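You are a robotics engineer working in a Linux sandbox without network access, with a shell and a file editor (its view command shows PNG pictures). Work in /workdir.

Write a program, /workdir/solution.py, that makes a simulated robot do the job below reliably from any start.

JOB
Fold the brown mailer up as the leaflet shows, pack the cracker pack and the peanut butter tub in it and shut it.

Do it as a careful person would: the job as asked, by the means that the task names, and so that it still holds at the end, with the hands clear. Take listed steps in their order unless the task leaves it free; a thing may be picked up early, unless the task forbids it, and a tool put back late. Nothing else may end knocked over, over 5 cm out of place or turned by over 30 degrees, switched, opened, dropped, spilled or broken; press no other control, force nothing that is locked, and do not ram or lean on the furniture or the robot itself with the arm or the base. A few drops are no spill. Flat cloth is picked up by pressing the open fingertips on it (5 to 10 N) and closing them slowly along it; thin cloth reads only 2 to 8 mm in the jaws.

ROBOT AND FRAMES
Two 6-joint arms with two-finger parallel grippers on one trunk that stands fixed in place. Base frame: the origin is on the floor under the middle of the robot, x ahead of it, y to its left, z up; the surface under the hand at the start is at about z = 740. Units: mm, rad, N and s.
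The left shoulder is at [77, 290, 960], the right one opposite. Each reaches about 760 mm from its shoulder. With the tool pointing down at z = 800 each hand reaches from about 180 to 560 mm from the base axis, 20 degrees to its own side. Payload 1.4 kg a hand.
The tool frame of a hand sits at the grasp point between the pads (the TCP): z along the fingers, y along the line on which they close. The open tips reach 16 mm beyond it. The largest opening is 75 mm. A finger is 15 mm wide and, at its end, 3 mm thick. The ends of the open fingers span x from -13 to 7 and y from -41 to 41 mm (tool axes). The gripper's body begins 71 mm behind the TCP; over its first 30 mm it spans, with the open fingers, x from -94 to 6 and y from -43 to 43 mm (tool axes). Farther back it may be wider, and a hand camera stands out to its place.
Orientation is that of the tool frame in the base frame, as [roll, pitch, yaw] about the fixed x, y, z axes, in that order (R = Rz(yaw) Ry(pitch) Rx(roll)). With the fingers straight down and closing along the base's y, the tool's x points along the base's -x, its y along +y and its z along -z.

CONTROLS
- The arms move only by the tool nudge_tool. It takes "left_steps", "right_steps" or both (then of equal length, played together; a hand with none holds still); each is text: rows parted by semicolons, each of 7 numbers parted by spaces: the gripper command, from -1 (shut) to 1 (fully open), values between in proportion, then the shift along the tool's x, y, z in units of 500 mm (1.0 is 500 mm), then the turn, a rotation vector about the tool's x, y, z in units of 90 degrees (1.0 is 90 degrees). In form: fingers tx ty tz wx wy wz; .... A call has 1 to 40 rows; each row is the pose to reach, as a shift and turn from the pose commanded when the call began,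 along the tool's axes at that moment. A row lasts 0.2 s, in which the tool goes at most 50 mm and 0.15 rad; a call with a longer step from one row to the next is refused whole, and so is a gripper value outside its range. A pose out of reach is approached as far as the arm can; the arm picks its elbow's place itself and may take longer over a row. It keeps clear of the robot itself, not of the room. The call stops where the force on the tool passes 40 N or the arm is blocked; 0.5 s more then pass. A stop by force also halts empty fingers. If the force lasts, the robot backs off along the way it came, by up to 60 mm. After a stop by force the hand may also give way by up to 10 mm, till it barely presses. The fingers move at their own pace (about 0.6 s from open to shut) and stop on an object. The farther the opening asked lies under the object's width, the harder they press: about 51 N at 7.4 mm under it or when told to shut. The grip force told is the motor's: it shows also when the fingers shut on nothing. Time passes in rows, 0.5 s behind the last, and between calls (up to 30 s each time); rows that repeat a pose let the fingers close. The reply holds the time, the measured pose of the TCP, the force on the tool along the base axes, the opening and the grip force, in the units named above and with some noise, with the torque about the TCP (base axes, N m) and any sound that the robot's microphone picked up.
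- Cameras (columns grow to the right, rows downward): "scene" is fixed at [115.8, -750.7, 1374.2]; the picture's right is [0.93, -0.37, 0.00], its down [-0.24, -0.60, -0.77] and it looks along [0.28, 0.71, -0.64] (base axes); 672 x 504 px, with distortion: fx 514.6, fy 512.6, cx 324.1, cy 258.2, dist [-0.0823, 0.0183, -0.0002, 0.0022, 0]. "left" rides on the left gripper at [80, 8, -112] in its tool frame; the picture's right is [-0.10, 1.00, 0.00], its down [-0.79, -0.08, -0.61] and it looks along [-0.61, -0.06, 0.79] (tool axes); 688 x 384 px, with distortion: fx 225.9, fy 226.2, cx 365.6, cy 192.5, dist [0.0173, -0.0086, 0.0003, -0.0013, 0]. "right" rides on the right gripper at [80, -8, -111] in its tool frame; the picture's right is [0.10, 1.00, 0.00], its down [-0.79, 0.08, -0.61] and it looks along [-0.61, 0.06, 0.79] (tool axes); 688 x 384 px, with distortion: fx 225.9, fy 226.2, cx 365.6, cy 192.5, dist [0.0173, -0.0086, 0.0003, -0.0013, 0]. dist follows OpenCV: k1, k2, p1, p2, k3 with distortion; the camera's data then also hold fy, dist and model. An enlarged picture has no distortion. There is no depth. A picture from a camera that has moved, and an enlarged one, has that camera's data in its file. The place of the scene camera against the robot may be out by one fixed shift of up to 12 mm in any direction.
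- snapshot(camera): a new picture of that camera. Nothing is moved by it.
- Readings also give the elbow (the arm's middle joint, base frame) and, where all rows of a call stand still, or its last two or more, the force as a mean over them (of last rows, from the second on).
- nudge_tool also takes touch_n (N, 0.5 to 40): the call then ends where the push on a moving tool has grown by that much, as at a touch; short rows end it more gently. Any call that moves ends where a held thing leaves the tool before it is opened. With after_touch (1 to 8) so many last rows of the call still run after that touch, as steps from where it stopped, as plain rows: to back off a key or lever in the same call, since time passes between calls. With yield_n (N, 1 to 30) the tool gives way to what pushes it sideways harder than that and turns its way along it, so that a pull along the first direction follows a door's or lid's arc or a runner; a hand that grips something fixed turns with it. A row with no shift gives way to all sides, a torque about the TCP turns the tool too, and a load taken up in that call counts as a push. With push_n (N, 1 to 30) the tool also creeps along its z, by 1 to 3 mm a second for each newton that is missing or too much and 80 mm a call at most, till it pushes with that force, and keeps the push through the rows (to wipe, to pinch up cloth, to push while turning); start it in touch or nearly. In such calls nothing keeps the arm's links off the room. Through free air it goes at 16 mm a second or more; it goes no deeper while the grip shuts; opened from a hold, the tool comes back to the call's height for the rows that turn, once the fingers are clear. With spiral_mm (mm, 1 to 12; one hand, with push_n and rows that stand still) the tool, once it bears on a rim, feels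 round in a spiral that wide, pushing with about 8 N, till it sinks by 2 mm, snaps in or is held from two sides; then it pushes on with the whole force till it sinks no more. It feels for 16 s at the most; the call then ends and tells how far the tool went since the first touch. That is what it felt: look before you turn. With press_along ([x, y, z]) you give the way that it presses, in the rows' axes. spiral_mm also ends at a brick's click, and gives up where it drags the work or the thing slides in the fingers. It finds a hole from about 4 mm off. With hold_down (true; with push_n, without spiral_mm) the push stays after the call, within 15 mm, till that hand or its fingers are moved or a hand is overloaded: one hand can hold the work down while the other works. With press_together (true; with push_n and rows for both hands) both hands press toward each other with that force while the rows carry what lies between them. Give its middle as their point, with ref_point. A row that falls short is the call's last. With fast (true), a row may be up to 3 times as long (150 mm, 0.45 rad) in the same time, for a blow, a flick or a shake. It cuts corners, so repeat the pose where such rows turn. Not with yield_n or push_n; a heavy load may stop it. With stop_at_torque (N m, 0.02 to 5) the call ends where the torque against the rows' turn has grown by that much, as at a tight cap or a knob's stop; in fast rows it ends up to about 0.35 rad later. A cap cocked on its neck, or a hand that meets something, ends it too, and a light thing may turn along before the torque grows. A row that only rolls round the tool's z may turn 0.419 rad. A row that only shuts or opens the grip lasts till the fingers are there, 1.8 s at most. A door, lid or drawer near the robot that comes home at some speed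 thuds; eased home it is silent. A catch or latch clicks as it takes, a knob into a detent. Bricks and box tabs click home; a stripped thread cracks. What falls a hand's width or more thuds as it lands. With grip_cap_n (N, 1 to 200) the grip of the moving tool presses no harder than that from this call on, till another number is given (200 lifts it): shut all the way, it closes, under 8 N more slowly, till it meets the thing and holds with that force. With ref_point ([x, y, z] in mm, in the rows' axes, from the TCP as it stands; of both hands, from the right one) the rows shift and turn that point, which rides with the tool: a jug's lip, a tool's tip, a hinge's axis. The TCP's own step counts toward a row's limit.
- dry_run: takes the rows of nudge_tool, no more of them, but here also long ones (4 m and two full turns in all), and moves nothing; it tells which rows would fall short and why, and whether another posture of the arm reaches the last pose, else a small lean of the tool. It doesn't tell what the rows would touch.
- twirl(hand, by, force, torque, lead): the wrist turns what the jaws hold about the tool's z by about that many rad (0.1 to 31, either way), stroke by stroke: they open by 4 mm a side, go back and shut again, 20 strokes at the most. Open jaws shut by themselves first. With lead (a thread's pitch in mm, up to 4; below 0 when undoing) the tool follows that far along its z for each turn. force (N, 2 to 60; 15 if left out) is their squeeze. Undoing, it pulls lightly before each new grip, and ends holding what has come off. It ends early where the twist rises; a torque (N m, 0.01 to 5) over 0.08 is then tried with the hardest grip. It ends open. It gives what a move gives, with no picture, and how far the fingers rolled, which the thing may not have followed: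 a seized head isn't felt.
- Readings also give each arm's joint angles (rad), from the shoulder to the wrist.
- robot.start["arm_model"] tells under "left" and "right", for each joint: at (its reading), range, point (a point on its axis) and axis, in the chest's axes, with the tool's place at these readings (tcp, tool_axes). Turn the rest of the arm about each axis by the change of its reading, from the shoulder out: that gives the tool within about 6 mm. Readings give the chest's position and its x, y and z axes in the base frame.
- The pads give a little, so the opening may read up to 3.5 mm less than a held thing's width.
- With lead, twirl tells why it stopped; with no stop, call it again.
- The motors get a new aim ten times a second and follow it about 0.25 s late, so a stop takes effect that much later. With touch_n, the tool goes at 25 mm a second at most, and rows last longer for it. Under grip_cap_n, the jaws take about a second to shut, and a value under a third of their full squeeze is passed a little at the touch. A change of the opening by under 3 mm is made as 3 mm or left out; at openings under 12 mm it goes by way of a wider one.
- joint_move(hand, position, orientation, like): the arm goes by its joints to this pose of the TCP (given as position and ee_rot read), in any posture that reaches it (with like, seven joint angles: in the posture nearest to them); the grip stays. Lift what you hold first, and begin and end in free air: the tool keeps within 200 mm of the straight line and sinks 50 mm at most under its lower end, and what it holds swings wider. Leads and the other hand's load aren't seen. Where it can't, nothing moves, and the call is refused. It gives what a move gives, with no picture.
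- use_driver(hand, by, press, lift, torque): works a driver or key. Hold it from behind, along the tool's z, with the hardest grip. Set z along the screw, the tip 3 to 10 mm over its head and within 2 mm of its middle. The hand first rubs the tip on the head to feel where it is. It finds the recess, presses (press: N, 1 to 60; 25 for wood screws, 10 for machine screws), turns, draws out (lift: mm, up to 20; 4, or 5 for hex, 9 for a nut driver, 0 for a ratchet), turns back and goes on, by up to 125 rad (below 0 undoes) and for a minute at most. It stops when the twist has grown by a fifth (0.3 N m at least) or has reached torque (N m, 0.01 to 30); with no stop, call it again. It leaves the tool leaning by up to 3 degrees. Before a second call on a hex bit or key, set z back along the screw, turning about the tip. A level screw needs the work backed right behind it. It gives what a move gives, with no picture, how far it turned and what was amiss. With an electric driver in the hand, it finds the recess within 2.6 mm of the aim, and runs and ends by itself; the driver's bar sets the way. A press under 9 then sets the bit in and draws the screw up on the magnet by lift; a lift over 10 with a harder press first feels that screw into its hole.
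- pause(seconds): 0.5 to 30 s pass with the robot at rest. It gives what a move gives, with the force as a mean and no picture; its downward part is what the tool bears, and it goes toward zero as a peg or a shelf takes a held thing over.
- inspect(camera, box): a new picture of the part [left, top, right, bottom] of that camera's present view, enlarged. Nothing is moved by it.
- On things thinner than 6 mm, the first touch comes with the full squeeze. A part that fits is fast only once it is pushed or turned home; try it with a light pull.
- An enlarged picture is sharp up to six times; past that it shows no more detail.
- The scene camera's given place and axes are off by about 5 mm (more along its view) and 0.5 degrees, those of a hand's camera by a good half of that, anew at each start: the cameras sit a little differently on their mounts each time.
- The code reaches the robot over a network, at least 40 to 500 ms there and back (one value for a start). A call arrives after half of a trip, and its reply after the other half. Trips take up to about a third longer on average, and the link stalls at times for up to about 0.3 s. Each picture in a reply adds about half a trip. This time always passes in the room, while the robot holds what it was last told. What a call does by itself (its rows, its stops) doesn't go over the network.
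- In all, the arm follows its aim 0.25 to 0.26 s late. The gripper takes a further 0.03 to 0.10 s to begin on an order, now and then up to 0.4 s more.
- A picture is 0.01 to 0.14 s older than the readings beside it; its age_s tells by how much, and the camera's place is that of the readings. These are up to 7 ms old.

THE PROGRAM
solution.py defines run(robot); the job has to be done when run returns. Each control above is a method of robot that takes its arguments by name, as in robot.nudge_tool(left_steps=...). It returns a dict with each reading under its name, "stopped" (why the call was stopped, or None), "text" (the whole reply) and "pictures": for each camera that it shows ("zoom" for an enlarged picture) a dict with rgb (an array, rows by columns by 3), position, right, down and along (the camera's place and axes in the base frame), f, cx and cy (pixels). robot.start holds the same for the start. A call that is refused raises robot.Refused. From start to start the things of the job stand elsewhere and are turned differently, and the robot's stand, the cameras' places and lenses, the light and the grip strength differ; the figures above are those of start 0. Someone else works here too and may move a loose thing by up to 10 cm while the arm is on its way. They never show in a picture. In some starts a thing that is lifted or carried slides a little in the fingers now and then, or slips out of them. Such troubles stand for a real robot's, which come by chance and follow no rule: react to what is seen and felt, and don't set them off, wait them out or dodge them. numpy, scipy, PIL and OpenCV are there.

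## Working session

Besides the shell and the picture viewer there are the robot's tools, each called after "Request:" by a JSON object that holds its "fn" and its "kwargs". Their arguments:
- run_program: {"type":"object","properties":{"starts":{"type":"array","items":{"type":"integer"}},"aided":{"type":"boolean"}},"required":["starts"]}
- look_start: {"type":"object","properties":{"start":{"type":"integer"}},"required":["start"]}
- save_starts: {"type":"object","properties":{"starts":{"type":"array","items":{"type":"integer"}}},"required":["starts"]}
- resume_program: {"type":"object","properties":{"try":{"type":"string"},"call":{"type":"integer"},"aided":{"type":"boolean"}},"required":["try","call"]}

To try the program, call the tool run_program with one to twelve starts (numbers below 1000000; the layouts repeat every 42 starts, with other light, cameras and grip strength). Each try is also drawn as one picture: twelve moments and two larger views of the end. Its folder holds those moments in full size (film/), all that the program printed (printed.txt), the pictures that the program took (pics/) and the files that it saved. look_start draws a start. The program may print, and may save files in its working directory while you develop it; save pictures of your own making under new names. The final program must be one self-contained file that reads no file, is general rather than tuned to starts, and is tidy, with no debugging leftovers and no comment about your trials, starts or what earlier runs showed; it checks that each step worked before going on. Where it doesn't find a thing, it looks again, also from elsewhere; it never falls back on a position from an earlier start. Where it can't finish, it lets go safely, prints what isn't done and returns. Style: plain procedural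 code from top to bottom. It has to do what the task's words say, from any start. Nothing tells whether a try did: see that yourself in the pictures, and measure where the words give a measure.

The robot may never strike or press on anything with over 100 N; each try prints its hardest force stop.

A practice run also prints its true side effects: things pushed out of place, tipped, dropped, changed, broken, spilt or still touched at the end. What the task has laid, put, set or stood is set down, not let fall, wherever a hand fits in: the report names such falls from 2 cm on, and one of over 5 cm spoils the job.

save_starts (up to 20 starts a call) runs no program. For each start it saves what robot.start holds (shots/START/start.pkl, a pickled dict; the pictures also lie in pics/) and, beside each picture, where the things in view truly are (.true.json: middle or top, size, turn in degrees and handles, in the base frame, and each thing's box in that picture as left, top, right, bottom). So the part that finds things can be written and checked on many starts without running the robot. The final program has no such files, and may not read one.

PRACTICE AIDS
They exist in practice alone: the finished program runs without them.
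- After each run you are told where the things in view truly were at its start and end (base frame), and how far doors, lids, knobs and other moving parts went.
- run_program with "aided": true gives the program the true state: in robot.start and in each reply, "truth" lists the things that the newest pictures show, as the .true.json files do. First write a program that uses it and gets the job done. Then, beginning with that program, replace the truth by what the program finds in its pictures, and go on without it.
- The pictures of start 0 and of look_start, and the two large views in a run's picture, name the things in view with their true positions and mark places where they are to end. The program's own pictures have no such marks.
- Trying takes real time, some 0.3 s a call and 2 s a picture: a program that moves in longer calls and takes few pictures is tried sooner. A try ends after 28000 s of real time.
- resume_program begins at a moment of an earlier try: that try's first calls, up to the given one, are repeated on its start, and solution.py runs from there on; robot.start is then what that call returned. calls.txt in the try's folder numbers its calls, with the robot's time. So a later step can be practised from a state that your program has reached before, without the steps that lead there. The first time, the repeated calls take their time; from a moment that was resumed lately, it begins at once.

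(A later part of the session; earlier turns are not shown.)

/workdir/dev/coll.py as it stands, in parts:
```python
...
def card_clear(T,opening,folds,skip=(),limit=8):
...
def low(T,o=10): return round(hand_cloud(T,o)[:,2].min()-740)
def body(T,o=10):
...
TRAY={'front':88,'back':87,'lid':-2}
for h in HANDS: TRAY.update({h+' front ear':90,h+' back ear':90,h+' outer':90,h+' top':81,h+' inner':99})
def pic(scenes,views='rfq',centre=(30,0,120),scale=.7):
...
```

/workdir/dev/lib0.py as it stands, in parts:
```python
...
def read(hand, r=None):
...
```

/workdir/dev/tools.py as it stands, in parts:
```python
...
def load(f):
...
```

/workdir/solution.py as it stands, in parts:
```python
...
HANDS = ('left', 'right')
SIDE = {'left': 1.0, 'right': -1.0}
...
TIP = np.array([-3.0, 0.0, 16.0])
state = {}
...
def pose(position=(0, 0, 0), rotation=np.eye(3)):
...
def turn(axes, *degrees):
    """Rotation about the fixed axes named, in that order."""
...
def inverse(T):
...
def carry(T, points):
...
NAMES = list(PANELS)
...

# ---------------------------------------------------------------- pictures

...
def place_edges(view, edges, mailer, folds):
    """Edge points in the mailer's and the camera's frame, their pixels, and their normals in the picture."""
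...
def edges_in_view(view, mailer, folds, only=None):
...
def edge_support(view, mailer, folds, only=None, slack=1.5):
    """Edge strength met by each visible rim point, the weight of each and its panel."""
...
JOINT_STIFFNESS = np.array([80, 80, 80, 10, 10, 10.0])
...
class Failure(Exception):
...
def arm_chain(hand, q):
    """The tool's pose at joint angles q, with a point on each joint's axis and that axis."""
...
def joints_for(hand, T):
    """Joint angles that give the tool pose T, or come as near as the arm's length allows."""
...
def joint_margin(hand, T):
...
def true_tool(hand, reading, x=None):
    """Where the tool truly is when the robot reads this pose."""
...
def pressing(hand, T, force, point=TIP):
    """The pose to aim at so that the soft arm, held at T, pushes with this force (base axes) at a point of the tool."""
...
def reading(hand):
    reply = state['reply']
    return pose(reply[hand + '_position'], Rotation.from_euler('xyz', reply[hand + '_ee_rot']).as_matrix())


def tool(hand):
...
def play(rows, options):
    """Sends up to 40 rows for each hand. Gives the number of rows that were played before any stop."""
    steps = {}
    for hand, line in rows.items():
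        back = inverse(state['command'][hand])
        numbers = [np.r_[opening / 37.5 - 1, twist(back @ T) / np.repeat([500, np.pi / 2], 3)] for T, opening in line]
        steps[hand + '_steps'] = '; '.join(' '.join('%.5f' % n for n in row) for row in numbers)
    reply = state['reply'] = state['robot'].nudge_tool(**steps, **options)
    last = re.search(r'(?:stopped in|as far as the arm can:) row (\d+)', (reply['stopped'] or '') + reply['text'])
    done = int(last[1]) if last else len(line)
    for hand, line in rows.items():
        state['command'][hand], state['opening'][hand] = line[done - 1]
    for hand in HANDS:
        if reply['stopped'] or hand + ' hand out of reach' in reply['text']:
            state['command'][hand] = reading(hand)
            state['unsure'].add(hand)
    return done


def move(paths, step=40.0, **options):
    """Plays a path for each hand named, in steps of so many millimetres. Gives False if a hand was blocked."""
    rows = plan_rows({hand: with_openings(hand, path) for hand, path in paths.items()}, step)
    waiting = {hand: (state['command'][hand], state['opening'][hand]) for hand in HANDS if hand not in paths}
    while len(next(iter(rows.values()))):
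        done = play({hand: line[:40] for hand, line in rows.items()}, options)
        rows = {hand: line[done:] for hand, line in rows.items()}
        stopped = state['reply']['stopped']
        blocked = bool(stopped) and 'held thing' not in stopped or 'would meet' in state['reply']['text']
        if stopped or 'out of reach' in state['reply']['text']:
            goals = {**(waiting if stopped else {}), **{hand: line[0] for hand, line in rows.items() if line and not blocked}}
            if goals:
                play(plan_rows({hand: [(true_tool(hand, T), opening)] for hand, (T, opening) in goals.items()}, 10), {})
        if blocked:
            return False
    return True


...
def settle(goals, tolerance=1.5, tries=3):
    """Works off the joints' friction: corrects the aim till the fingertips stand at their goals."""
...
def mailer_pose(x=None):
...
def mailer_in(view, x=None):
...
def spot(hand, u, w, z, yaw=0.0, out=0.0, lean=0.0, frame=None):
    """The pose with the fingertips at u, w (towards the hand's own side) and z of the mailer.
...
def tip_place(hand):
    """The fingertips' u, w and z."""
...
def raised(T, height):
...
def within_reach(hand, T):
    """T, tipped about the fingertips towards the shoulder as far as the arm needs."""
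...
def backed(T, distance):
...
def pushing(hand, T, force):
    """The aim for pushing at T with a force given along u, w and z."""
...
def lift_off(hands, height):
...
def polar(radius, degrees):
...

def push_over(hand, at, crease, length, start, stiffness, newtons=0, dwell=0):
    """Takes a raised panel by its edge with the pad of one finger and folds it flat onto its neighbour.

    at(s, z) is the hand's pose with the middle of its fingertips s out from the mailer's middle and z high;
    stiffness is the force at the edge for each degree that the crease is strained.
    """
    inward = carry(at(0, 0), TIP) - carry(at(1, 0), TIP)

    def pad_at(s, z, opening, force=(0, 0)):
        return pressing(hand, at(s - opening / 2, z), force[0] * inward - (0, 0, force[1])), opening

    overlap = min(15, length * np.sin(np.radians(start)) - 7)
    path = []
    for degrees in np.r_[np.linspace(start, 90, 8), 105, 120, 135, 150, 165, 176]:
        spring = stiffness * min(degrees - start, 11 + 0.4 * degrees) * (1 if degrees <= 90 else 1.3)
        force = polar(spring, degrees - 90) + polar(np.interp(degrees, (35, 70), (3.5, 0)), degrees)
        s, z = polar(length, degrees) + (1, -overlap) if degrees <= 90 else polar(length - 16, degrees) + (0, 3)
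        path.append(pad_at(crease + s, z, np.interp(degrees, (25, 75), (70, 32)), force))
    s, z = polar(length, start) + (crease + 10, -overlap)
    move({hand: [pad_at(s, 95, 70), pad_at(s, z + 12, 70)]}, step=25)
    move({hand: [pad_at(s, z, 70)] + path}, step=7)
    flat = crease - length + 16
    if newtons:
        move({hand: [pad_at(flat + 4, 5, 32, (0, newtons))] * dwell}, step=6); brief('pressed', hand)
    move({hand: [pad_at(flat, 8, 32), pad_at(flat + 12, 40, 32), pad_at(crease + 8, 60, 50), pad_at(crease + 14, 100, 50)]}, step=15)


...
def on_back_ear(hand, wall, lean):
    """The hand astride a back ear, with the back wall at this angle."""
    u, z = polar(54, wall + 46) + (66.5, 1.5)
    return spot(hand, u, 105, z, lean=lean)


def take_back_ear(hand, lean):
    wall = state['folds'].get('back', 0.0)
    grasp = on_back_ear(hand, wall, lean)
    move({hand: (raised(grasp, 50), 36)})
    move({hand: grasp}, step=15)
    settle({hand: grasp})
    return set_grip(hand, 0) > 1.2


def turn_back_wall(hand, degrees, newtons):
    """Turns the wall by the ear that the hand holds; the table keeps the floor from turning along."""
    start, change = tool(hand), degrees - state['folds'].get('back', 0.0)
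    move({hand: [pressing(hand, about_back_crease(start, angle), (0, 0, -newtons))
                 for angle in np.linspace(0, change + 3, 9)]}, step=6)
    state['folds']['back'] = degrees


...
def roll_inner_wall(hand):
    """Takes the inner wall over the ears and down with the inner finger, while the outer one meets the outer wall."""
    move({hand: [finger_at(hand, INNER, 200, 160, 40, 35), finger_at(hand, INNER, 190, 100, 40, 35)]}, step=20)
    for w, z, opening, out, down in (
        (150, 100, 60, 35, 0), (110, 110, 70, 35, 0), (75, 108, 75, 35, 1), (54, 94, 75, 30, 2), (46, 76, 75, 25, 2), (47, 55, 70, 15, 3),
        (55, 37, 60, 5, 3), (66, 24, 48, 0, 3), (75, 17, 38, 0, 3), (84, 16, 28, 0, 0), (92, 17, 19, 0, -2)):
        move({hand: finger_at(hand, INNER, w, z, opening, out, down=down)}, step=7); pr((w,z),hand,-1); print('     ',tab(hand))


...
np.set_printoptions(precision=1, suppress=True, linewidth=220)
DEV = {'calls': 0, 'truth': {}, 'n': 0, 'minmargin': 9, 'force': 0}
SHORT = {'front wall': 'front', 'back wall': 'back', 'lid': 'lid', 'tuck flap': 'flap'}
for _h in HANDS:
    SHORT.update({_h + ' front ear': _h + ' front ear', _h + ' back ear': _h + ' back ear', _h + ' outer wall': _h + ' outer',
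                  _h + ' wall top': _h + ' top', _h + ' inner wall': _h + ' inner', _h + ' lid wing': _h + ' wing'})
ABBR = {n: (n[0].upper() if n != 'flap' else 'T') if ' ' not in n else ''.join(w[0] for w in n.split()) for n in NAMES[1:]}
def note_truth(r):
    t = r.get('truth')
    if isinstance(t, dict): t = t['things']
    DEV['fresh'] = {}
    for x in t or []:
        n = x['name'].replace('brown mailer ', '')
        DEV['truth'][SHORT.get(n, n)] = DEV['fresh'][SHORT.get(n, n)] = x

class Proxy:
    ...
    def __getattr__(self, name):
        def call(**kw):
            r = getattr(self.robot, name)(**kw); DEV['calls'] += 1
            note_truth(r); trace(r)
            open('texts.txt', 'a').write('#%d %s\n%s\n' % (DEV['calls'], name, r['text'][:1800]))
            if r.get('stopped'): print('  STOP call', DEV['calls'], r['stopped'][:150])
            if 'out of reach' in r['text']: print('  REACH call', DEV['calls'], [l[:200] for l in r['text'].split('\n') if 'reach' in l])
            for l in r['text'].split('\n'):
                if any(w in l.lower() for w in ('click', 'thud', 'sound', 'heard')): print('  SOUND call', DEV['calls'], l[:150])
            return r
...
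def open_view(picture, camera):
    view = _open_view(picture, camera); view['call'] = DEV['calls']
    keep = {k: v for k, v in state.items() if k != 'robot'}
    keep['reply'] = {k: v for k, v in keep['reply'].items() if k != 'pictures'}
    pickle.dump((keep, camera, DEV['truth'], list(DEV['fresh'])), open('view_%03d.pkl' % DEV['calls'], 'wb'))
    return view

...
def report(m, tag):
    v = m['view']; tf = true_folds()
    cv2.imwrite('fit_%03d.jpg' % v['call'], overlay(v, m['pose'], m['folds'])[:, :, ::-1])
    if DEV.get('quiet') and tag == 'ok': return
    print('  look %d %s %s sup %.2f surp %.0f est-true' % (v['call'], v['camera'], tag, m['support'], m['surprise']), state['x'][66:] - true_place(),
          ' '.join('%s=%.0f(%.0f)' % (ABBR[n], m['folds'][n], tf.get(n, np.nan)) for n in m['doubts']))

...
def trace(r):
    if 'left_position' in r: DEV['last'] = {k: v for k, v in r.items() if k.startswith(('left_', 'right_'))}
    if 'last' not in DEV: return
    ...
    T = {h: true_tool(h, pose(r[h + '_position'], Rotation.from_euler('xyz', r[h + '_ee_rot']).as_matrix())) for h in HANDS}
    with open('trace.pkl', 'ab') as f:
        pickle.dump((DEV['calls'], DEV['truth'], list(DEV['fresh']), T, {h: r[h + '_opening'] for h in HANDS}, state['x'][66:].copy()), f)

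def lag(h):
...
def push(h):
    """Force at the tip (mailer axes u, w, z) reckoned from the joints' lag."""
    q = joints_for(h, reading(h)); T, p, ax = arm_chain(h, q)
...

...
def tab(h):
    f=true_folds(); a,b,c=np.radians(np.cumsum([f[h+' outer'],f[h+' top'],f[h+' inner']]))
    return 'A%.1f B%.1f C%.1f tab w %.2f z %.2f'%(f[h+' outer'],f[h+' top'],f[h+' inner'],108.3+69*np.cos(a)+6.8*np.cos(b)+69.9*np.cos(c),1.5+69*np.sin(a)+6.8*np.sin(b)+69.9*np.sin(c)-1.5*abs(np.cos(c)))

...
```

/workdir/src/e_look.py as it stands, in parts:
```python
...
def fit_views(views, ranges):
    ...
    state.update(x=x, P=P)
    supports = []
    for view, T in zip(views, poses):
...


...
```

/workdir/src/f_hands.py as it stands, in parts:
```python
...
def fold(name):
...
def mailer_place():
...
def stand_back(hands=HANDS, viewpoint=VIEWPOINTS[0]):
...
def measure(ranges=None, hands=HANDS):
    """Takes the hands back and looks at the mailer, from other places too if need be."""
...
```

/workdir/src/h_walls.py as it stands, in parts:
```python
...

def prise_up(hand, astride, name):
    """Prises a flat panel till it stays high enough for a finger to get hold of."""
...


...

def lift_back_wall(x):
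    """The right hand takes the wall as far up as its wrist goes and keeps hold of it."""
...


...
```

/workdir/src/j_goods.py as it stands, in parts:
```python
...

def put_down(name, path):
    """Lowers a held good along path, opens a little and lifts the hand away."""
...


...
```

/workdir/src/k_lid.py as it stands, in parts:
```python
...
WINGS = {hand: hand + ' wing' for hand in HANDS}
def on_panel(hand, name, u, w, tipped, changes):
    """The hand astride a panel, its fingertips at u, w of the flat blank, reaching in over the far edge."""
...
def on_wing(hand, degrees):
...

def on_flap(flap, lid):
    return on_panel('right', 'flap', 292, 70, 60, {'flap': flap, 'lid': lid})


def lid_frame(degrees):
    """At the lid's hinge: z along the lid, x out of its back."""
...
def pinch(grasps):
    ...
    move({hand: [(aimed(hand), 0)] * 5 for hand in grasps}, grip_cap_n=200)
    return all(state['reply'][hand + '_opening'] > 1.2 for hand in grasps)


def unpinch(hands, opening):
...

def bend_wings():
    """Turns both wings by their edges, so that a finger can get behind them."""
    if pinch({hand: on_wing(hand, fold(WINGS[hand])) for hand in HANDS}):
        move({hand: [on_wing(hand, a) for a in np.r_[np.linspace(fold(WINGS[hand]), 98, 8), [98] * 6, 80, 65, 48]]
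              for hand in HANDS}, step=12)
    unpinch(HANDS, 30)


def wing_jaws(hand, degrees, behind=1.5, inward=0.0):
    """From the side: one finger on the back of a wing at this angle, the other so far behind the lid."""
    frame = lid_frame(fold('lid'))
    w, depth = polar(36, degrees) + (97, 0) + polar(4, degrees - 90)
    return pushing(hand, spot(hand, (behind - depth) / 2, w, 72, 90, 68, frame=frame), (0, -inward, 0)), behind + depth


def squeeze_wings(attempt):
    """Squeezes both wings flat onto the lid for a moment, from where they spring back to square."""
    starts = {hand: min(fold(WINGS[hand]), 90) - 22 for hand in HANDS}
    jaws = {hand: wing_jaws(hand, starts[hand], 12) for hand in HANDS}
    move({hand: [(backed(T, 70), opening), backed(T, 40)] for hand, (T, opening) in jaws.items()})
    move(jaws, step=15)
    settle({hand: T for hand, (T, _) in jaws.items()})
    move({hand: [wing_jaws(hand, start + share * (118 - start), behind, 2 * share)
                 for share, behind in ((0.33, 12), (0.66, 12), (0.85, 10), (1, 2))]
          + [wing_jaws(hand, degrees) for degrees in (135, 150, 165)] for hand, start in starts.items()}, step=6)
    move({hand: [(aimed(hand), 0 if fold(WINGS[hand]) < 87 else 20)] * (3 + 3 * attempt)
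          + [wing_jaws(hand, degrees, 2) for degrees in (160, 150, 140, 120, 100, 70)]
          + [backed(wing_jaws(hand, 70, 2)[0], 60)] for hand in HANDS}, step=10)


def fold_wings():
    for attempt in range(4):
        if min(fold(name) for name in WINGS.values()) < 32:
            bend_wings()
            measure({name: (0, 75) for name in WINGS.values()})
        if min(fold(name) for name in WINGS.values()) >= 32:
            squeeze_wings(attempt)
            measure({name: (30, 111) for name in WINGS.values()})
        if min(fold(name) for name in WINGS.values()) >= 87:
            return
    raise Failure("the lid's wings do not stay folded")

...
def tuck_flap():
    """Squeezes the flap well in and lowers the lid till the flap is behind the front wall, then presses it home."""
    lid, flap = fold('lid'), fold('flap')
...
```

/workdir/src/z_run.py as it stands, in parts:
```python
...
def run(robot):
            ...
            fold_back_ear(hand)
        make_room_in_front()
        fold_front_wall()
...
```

```bash
cd /workdir; python3 - <<'E'
s=open('src/k_lid.py').read()
i=s.index('def bend_wings')
s=s[:i].replace('''def on_flap(flap, lid):
    return on_panel('right', 'flap', 292, 70, 60, {'flap': flap, 'lid': lid})''','''def on_flap(degrees):
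    return on_panel('right', 'flap', 292, 66, 52, {'flap': degrees})''')+'''def bend_wings():
    """Turns both wings by their edges, so that a finger can get behind them."""
    for _ in range(3):
        if pinch({hand: on_wing(hand, fold(WINGS[hand])) for hand in HANDS}):
            move({hand: [on_wing(hand, a) for a in np.r_[np.linspace(fold(WINGS[hand]), 96, 8), [96] * 6, 80, 65, 48]]
                  for hand in HANDS}, step=12)
        unpinch(HANDS, 30)
        measure({name: (0, 75) for name in WINGS.values()})
        if min(fold(name) for name in WINGS.values()) > 32:
            return
    raise Failure("the lid's wings could not be bent")


def bend_flap():
    """Turns the flap by its edge, so that the lid gets a corner that the fingers can straddle."""
    for _ in range(3):
        if pinch({'right': on_flap(fold('flap'))}):
            most = 84 - fold('lid')
            move({'right': [pushing('right', on_flap(a), (0, 0, -5))
                            for a in np.r_[np.linspace(fold('flap'), most, 7), [most] * 20, 70]] + [on_flap(48)]}, step=10)
        unpinch(['right'], 30)
        measure({'flap': (0, 69)})
        if fold('flap') > 36:
            return
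    raise Failure("the lid's flap could not be bent")


def wing_jaws(hand, lid, wing, behind=1.5, force=(0, 0, 0)):
    """From the side: one finger on the back of a wing, the other so far behind the lid; force is in the lid's frame."""
    frame = lid_frame(lid)
    w, depth = polar(36, wing) + (97, 0) + polar(4, wing - 90)
    T = spot(hand, (behind - depth) / 2, w, 72, 90, 68, frame=frame)
    return pressing(hand, T, frame[:3, :3] @ np.multiply(force, (1, SIDE[hand], 1))), behind + depth


def lower_lid():
    """Sweeps both wings well in and lowers the lid with them between the fingers, so that they go inside the walls."""
    lid = fold('lid')
    starts = {hand: min(fold(WINGS[hand]), 90) - 22 for hand in HANDS}
    jaws = {hand: wing_jaws(hand, lid, starts[hand], 12) for hand in HANDS}
    move({hand: [(backed(T, 70), opening), backed(T, 40)] for hand, (T, opening) in jaws.items()})
    move(jaws, step=15)
    settle({hand: T for hand, (T, _) in jaws.items()})
    move({hand: [wing_jaws(hand, lid, start + share * (118 - start), behind, (0, -2 * share, 0))
                 for share, behind in ((0.33, 12), (0.66, 12), (0.85, 10), (1, 2))]
          + [wing_jaws(hand, lid, degrees) for degrees in (135, 150, 150)] for hand, start in starts.items()}, step=6)
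    move({hand: [wing_jaws(hand, degrees, 150, force=(-min(2, abs(degrees) / 10), 0, -5 * np.cos(np.radians(degrees))))
                 for degrees in np.linspace(lid, 50, 6)] for hand in HANDS}, step=8)
    state['folds'] = {**state['folds'], 'lid': 50.0, 'left wing': 92.0, 'right wing': 92.0}


def leave_wing(hand):
    move({hand: [tool(hand)] * 2}, step=8)
    T = pose(-4 * lid_frame(fold('lid'))[:3, 0]) @ tool(hand)
    move({hand: [(T, 32), backed(T, 25), backed(T, 55)]}, step=8)


def on_lid(degrees, newtons=0.0):
    """The left hand's fingertips on the back of the lid."""
    place = carry(inverse(mailer_pose()) @ lid_frame(degrees), (1.5, 60, 85))
    return pushing('left', spot('left', *place, 20, 25, 10), (0, 0, -newtons))


def corner_jaws(lid, flap, newtons=0.0):
    """The right hand astride the crease between the lid and its flap."""
    frame = lid_frame(lid) @ pose((0, 0, 128.5), turn('y', 90 - flap / 2))
    half, depth = polar(39, flap / 2) + polar(1.5, flap / 2 - 90)
    return pressing('right', spot('right', 0, 20, -depth, 90, 35, frame=frame), -newtons * frame[:3, 2]), min(75, 2 * half)


def squeeze_corner():
    lid, flap = fold('lid'), fold('flap')
    move({'right': (within_reach('right', backed(corner_jaws(lid, flap)[0], 50)), 75)})
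    move({'right': corner_jaws(lid, flap)[0]}, step=10)
    move({'right': [corner_jaws(lid, degrees, 1.5) for degrees in np.r_[flap, np.linspace(flap + 20, 120, 4)]]}, step=5)


def press_lid_home():
    """Lowers the squeezed corner till the flap is behind the front wall; the left hand then takes over and presses."""
    move({'right': [corner_jaws(degrees, 120, 1) for degrees in np.linspace(fold('lid'), 70, 5)]}, step=6)
    move({'left': (raised(on_lid(70), 50), 0)})
    move({'left': [on_lid(70), on_lid(72, 2.5)]}, step=6)
    start = tool('right')
    move({'right': [start, (raised(start, 8), 60), (raised(start, 20), 75), raised(start, 80)]}, step=6)
    move({'left': [on_lid(degrees, 5) for degrees in (78, 84, 90)] + [on_lid(90, 10)] * 10}, step=5)
    lift_off(['left'], 80)


def shut_lid():
    lower_lid()
    leave_wing('right')
    measure({'lid': (35, 65)}, ['right'])
    squeeze_corner()
    leave_wing('left')
    stand_back(['left'])
    press_lid_home()
    measure({'lid': (30, 96), 'flap': (45, 111)})
    if fold('lid') < 86:
        raise Failure('the lid does not stay shut')
'''
open('src/k_lid.py','w').write(s)
s=open('src/z_run.py').read().replace("        fold_wings()\n","        bend_wings()\n        bend_flap()\n"); open('src/z_run.py','w').write(s)
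E
cat > /tmp/r.py <<'E'
import sys; sys.path.insert(0,'/workdir/dev')
from coll import *
m=lambda h,T: '%5.2f'%joint_margin(h,T)
for X,Y,A in ((365,0,0),(385,0,0),(400,0,0),(385,15,5),(385,-15,-5)):
    state['x'][66:]=X,Y,A; state['folds']=dict(TRAY,**{'left wing':48,'right wing':48})
    print(X,Y,A,'flap',*[m('right',on_flap(f)) for f in (0,40,86)],m('right',backed(on_flap(0),70)),m('right',backed(on_flap(48),65)),'jaws',*[m(h,backed(wing_jaws(h,l,150)[0],b)) for h in HANDS for l,b in ((0,0),(25,0),(50,0),(50,55))])
state['x'][66:]=385,0,0
for f in (0,45,86): print(card_clear(on_flap(f),10,dict(state['folds'],flap=f),limit=20))
for l in (0,50): 
    T,o=wing_jaws('right',l,150); print(o,card_clear(T,o,dict(state['folds'],flap=45,lid=l,**{'right wing':150}),limit=20),low(T,o),body(T,o))
E
python3 /tmp/r.py
cat > dev/hooks.py <<'E'

# ================================================================ development only
import pickle, os, time, sys, glob, builtins
np.set_printoptions(precision=1, suppress=True, linewidth=220)
DEV = {'calls': 0, 'truth': {}, 'fresh': {}, 'step': 0, 'minmargin': 9, 'shown': {}}
RUN = {'skip': 0, 'depth': 0, 'until': None, 'results': []}
SHORT = {'front wall': 'front', 'back wall': 'back', 'lid': 'lid', 'tuck flap': 'flap'}
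for _h in HANDS:
    SHORT.update({_h + ' front ear': _h + ' front ear', _h + ' back ear': _h + ' back ear', _h + ' outer wall': _h + ' outer',
                  _h + ' wall top': _h + ' top', _h + ' inner wall': _h + ' inner', _h + ' lid wing': _h + ' wing'})
ABBR = {n: (n[0].upper() if n != 'flap' else 'T') if ' ' not in n else ''.join(w[0] for w in n.split()) for n in NAMES[1:]}

def log(*a):
    with open('log.txt', 'a') as f: builtins.print(*a, file=f)

def print(*a):
    log('>>', *a); builtins.print(*a)

def note_truth(r):
    t = r.get('truth')
    if isinstance(t, dict): t = t['things']
    DEV['fresh'] = {}
    for x in t or []:
        n = x['name'].replace('brown mailer ', '')
        DEV['truth'][SHORT.get(n, n)] = DEV['fresh'][SHORT.get(n, n)] = x

def caller():
    f = sys._getframe(2); names = []
    while f:
        if f.f_code.co_name not in ('call', 'play', 'move', 'wrapped', 'run', '<module>', '<dictcomp>', '<listcomp>') and 'solution' in f.f_code.co_filename: names.append(f.f_code.co_name)
        f = f.f_back
    return '<'.join(names[:2])

class Proxy:
    def __init__(self, robot):
        self.robot = robot; self.start = robot.start; self.Refused = robot.Refused; note_truth(robot.start)
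    def __getattr__(self, name):
        def call(**kw):
            try: r = getattr(self.robot, name)(**kw)
            except self.Refused as e:
                DEV['calls'] += 1; log('  REFUSED', DEV['calls'], name, caller(), str(e)[:150]); raise
            DEV['calls'] += 1; DEV['time'] = r.get('time', DEV.get('time'))
            note_truth(r); trace(r)
            open('texts.txt', 'a').write('#%d %s %s\n%s\n' % (DEV['calls'], name, caller(), r['text'][:1800]))
            if r.get('stopped'): log('  STOP', DEV['calls'], caller(), r['stopped'][8:80])
            for l in r['text'].split('\n'):
                if 'out of reach' in l or 'would meet' in l: log('  REACH', DEV['calls'], caller(), l[:170])
                if l.startswith('heard'): log('  SOUND', DEV['calls'], l[:150])
            return r
        return call

def true_folds():
    return {n: DEV['truth'][n]['now'] for n in NAMES[1:] if n in DEV['truth']}

def true_place():
    m = DEV['truth'].get('brown mailer')
    return np.array([m['centre'][0], m['centre'][1], (m['yaw'] + 270) % 360 - 180]) if m else np.full(3, np.nan)

def true_good(name):
    m = DEV['truth'].get(name)
    return np.array([*m['centre'], m['yaw']]) if m else np.full(4, np.nan)

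def angles(everything=False):
    now = true_folds(); new = {n: a for n, a in now.items() if abs(a - DEV['shown'].get(n, 0)) >= 1.5 or everything and abs(a) > 1.5}
    DEV['shown'].update(new)
    return ' '.join('%s=%.0f' % (ABBR[n], a) for n, a in new.items())

def show(tag='', *hands, everything=False):
    m = DEV['truth'].get('brown mailer', {})
    log(tag, 'c%d' % DEV['calls'], 'box', np.round(true_place()).astype(int) if m else '', ('tilt %s' % m['tilt']) if m.get('tilt') else '', angles(everything), *[(h[0] + str(tip_place(h))) for h in hands])

def kept():
    keep = {k: v for k, v in state.items() if k != 'robot'}
    keep['reply'] = {k: v for k, v in keep['reply'].items() if k != 'pictures'}
    return keep

def overlay(view, T, folds):
    im = view['rgb'].copy(); hid = view['hidden'] > .5; im[hid] = im[hid] * .7 + np.array([0, 0, 60])
    e = edges_in_view(view, T, folds)
    if len(e[0]):
        for p, q in zip(place_edges(view, e, T, folds)[2], edge_support(view, T, folds)[0]):
            cv2.circle(im, (int(p[0] * 16), int(p[1] * 16)), 12, (0, 255, 0) if q > .4 else (255, 0, 255), -1, cv2.LINE_AA, 4)
    return im

_open_view, _look, _fit_views, _reading_for, _move, _begin, _spot_good = open_view, look, fit_views, reading_for, move, begin, spot_good
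def open_view(picture, camera):
    view = _open_view(picture, camera); view['call'] = DEV['calls']
    RUN.setdefault('views', []).append(view); RUN['views'] = RUN['views'][-2:]
    pickle.dump((kept(), camera, DEV['truth'], list(DEV['fresh']), picture), open('view_%03d.pkl' % DEV['calls'], 'wb'))
    return view

def fit_views(views, ranges):
    s = _fit_views(views, ranges); RUN['supports'].append(round(float(s), 2)); return s

def look(ranges=None, cameras=HANDS):
    RUN['supports'] = []; t0 = time.process_time(); ok = _look(ranges, cameras); tf = true_folds(); views = RUN['views'][-len(cameras):]
    pickle.dump(([v['call'] for v in views], ranges, caller()), open('look_%03d.pkl' % DEV['calls'], 'wb'))
    for v in views: cv2.imwrite('fit_%03d.jpg' % v['call'], overlay(v, mailer_in(v), state['folds'])[:, :, ::-1])
    log('    look c%d %s' % (DEV['calls'], ''.join(c[0] for c in cameras)), 'ok' if ok else 'BAD', RUN['supports'], '%.0fs' % (time.process_time() - t0), 'err', mailer_place() - true_place(),
        ' '.join('%s=%.0f(%.0f)%s' % (ABBR[n], a, tf.get(n, np.nan), '!!' if abs(a - tf.get(n, a)) > 5 else '') for n, a in state['folds'].items() if n in (ranges or {}) or abs(a - tf.get(n, a)) > 3.5))
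    return ok

def spot_good(view, name, near, radius, base):
    p = _spot_good(view, name, near, radius, base); t = true_good(name)
    pickle.dump((view['call'], name, near, radius, base), open('good_%03d.pkl' % DEV['calls'], 'wb'))
    log('    good c%d %s' % (DEV['calls'], name[:6]), caller(), 'NONE' if p is None else np.r_[p[:2] - t[:2], (p[2] - t[3] + 90) % 180 - 90 if name == PACK else 0], 'true', t)
    return p

def reading_for(hand, T):
    m = joint_margin(hand, T)
    if m < DEV['minmargin']: DEV['minmargin'], DEV['worst'] = m, (hand, joints_for(hand, T))
    return _reading_for(hand, T)

def move(*a, **k):
    DEV['minmargin'] = 9
    r = _move(*a, **k)
    if DEV['minmargin'] < .02: log('  LIMIT', DEV['calls'], DEV['worst'][0], np.round(DEV['worst'][1], 2).tolist(), sys._getframe(1).f_code.co_name, sys._getframe(1).f_lineno)
    if RUN.get('verbose'): show('      mv %s:%d' % (sys._getframe(1).f_code.co_name, sys._getframe(1).f_lineno), *a[0])
    return r

def trace(r):
    if 'left_position' in r: DEV['last'] = {k: v for k, v in r.items() if k.startswith(('left_', 'right_'))}
    if 'last' not in DEV: return
    r = DEV['last']
    T = {h: true_tool(h, pose(r[h + '_position'], Rotation.from_euler('xyz', r[h + '_ee_rot']).as_matrix())) for h in HANDS}
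    with open('trace.pkl', 'ab') as f:
        pickle.dump((DEV['calls'], DEV['truth'], list(DEV['fresh']), T, {h: r[h + '_opening'] for h in HANDS}, state['x'][66:].copy()), f)

def push(h):
    """Force at the tip (mailer axes u, w, z) reckoned from the joints' lag."""
    q = joints_for(h, reading(h)); T, p, ax = arm_chain(h, q)
    J = np.cross(ax, (carry(T, TIP) - p) / 1000); tau = JOINT_STIFFNESS * (joints_for(h, state['command'][h]) - q)
    W = 1 / np.array([.2, .45, .25, .03, .05, .04])
    return mailer_pose()[:3, :3].T @ np.linalg.lstsq(J * W[:, None], tau * W, rcond=None)[0] * (1, SIDE[h], 1)

def tab(h):
    f = true_folds(); a, b, c = np.radians(np.cumsum([f[h + ' outer'], f[h + ' top'], f[h + ' inner']]))
    return 'A%.1f B%.1f C%.1f tab w %.2f z %.2f' % (f[h + ' outer'], f[h + ' top'], f[h + ' inner'], 108.3 + 69 * np.cos(a) + 6.8 * np.cos(b) + 69.9 * np.cos(c), 1.5 + 69 * np.sin(a) + 6.8 * np.sin(b) + 69.9 * np.sin(c) - 1.5 * abs(np.cos(c)))

def begin(robot):
    """On a resumed try: takes the state of the newest mark of this start that has the same time."""
    if robot.start.get('time', 0) < 0.5: return _begin(Proxy(robot))
    start = os.getcwd().split('_start')[-1]
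    for f in sorted(glob.glob('/workdir/runs/*_start%s/mark_*.pkl' % start), reverse=True):
        keep, dev, results = pickle.load(open(f, 'rb'))
        if abs(dev['time'] - robot.start['time']) < 0.3:
            DEV.update(dev); state.update(keep); state['robot'] = Proxy(robot); RUN.update(skip=dev['step'], results=results); DEV['step'] = 0
            return log('RESUMED', f)
    raise SystemExit('no mark at %s' % robot.start['time'])

def wrap(name, top):
    inner = globals()[name]
    def wrapped(*a, **k):
        main = RUN['depth'] == 0 and sys._getframe(1).f_code.co_name in ('run', '<dictcomp>')
        if main:
            DEV['step'] += 1
            if DEV['step'] <= RUN['skip']: return RUN['results'][DEV['step'] - 1]
        RUN['depth'] += 1
        try: r = inner(*a, **k)
        finally: RUN['depth'] -= 1
        tag = name + ' ' + ' '.join(x for x in a if isinstance(x, str))
        if main:
            RUN['results'] = RUN['results'][:DEV['step'] - 1] + [r]
            pickle.dump((kept(), DEV, RUN['results']), open('mark_%03d.pkl' % DEV['calls'], 'wb'))
            show('== %s t=%.0f' % (tag, DEV['time']), everything=True)
            if RUN['until'] and tag.startswith(RUN['until']): raise Failure('stopped after ' + tag)
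        elif top: show('  ' + tag + (' -> %s' % r if isinstance(r, (bool, np.bool_)) else ''))
        return r
    globals()[name] = wrapped

QUIET = ('measure', 'look', 'survey')
for _n in re.findall(r'^def (\w+)\(', open(__file__ if '__file__' in globals() else '/workdir/solution.py').read().split('# =====')[0], re.M):
    if _n.startswith(('find_', 'survey', 'clear_', 'square_', 'fold_', 'make_room', 'hold_', 'roll_', 'change_', 'leave_', 'measure', 'pack_', 'bend_', 'shut_', 'prise', 'push_over', 'slide_',
                      'take_back', 'turn_back', 'lift_back', 'raise_', 'break_', 'seat_', 'pick_up', 'put_down', 'lower_', 'squeeze_', 'press_lid', 'pinch', 'tuck_')) and _n != 'prise_up':
        wrap(_n, _n not in QUIET and not _n.startswith('find_'))
E
cat > dev/build.sh <<'E'
#!/bin/bash
# dev/build.sh [until] [extra python]
cd /workdir; cat src/*.py dev/hooks.py > solution.py
[ -n "$1" ] && echo "RUN['until'] = '$1'" >> solution.py
[ -n "$2" ] && echo "$2" >> solution.py
python3 -c "exec(compile(open('solution.py').read(),'solution.py','exec'),{})" && python3 -m pyflakes solution.py 2>/dev/null | head
E
dev/build.sh square_blank
```

```text
365 0 0 flap  0.51  0.84  0.14  0.15  0.67 jaws  0.39  0.50  0.31  0.24  0.39  0.50  0.31  0.24
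385 0 0 flap  0.45  0.86  0.18  0.08  0.72 jaws  0.38  0.49  0.40  0.32  0.38  0.49  0.40  0.32
400 0 0 flap  0.39  0.85  0.21  0.01  0.71 jaws  0.38  0.48  0.46  0.38  0.38  0.48  0.46  0.38
385 15 5 flap  0.31  0.81  0.22 -0.11  0.67 jaws  0.40  0.53  0.31  0.21  0.37  0.45  0.49  0.39
385 -15 -5 flap  0.56  0.83  0.14  0.21  0.65 jaws  0.37  0.45  0.49  0.39  0.40  0.53  0.31  0.21
{'lid': 17, 'flap': 3}
{'lid': 17, 'flap': 3}
{'lid': 17, 'flap': 3}
22.96410161513775 {'lid': 0, 'flap': 7, 'right wing': 0} 85 421
22.96410161513775 {'lid': 0, 'flap': 7, 'right wing': 0} 55 322
```

```bash
cd /workdir; sed -i "s/on_panel('right', 'flap', 292, 66, 52,/on_panel('right', 'flap', 292, 68, 57,/" src/k_lid.py; dev/build.sh
```

```text
(no output)
```

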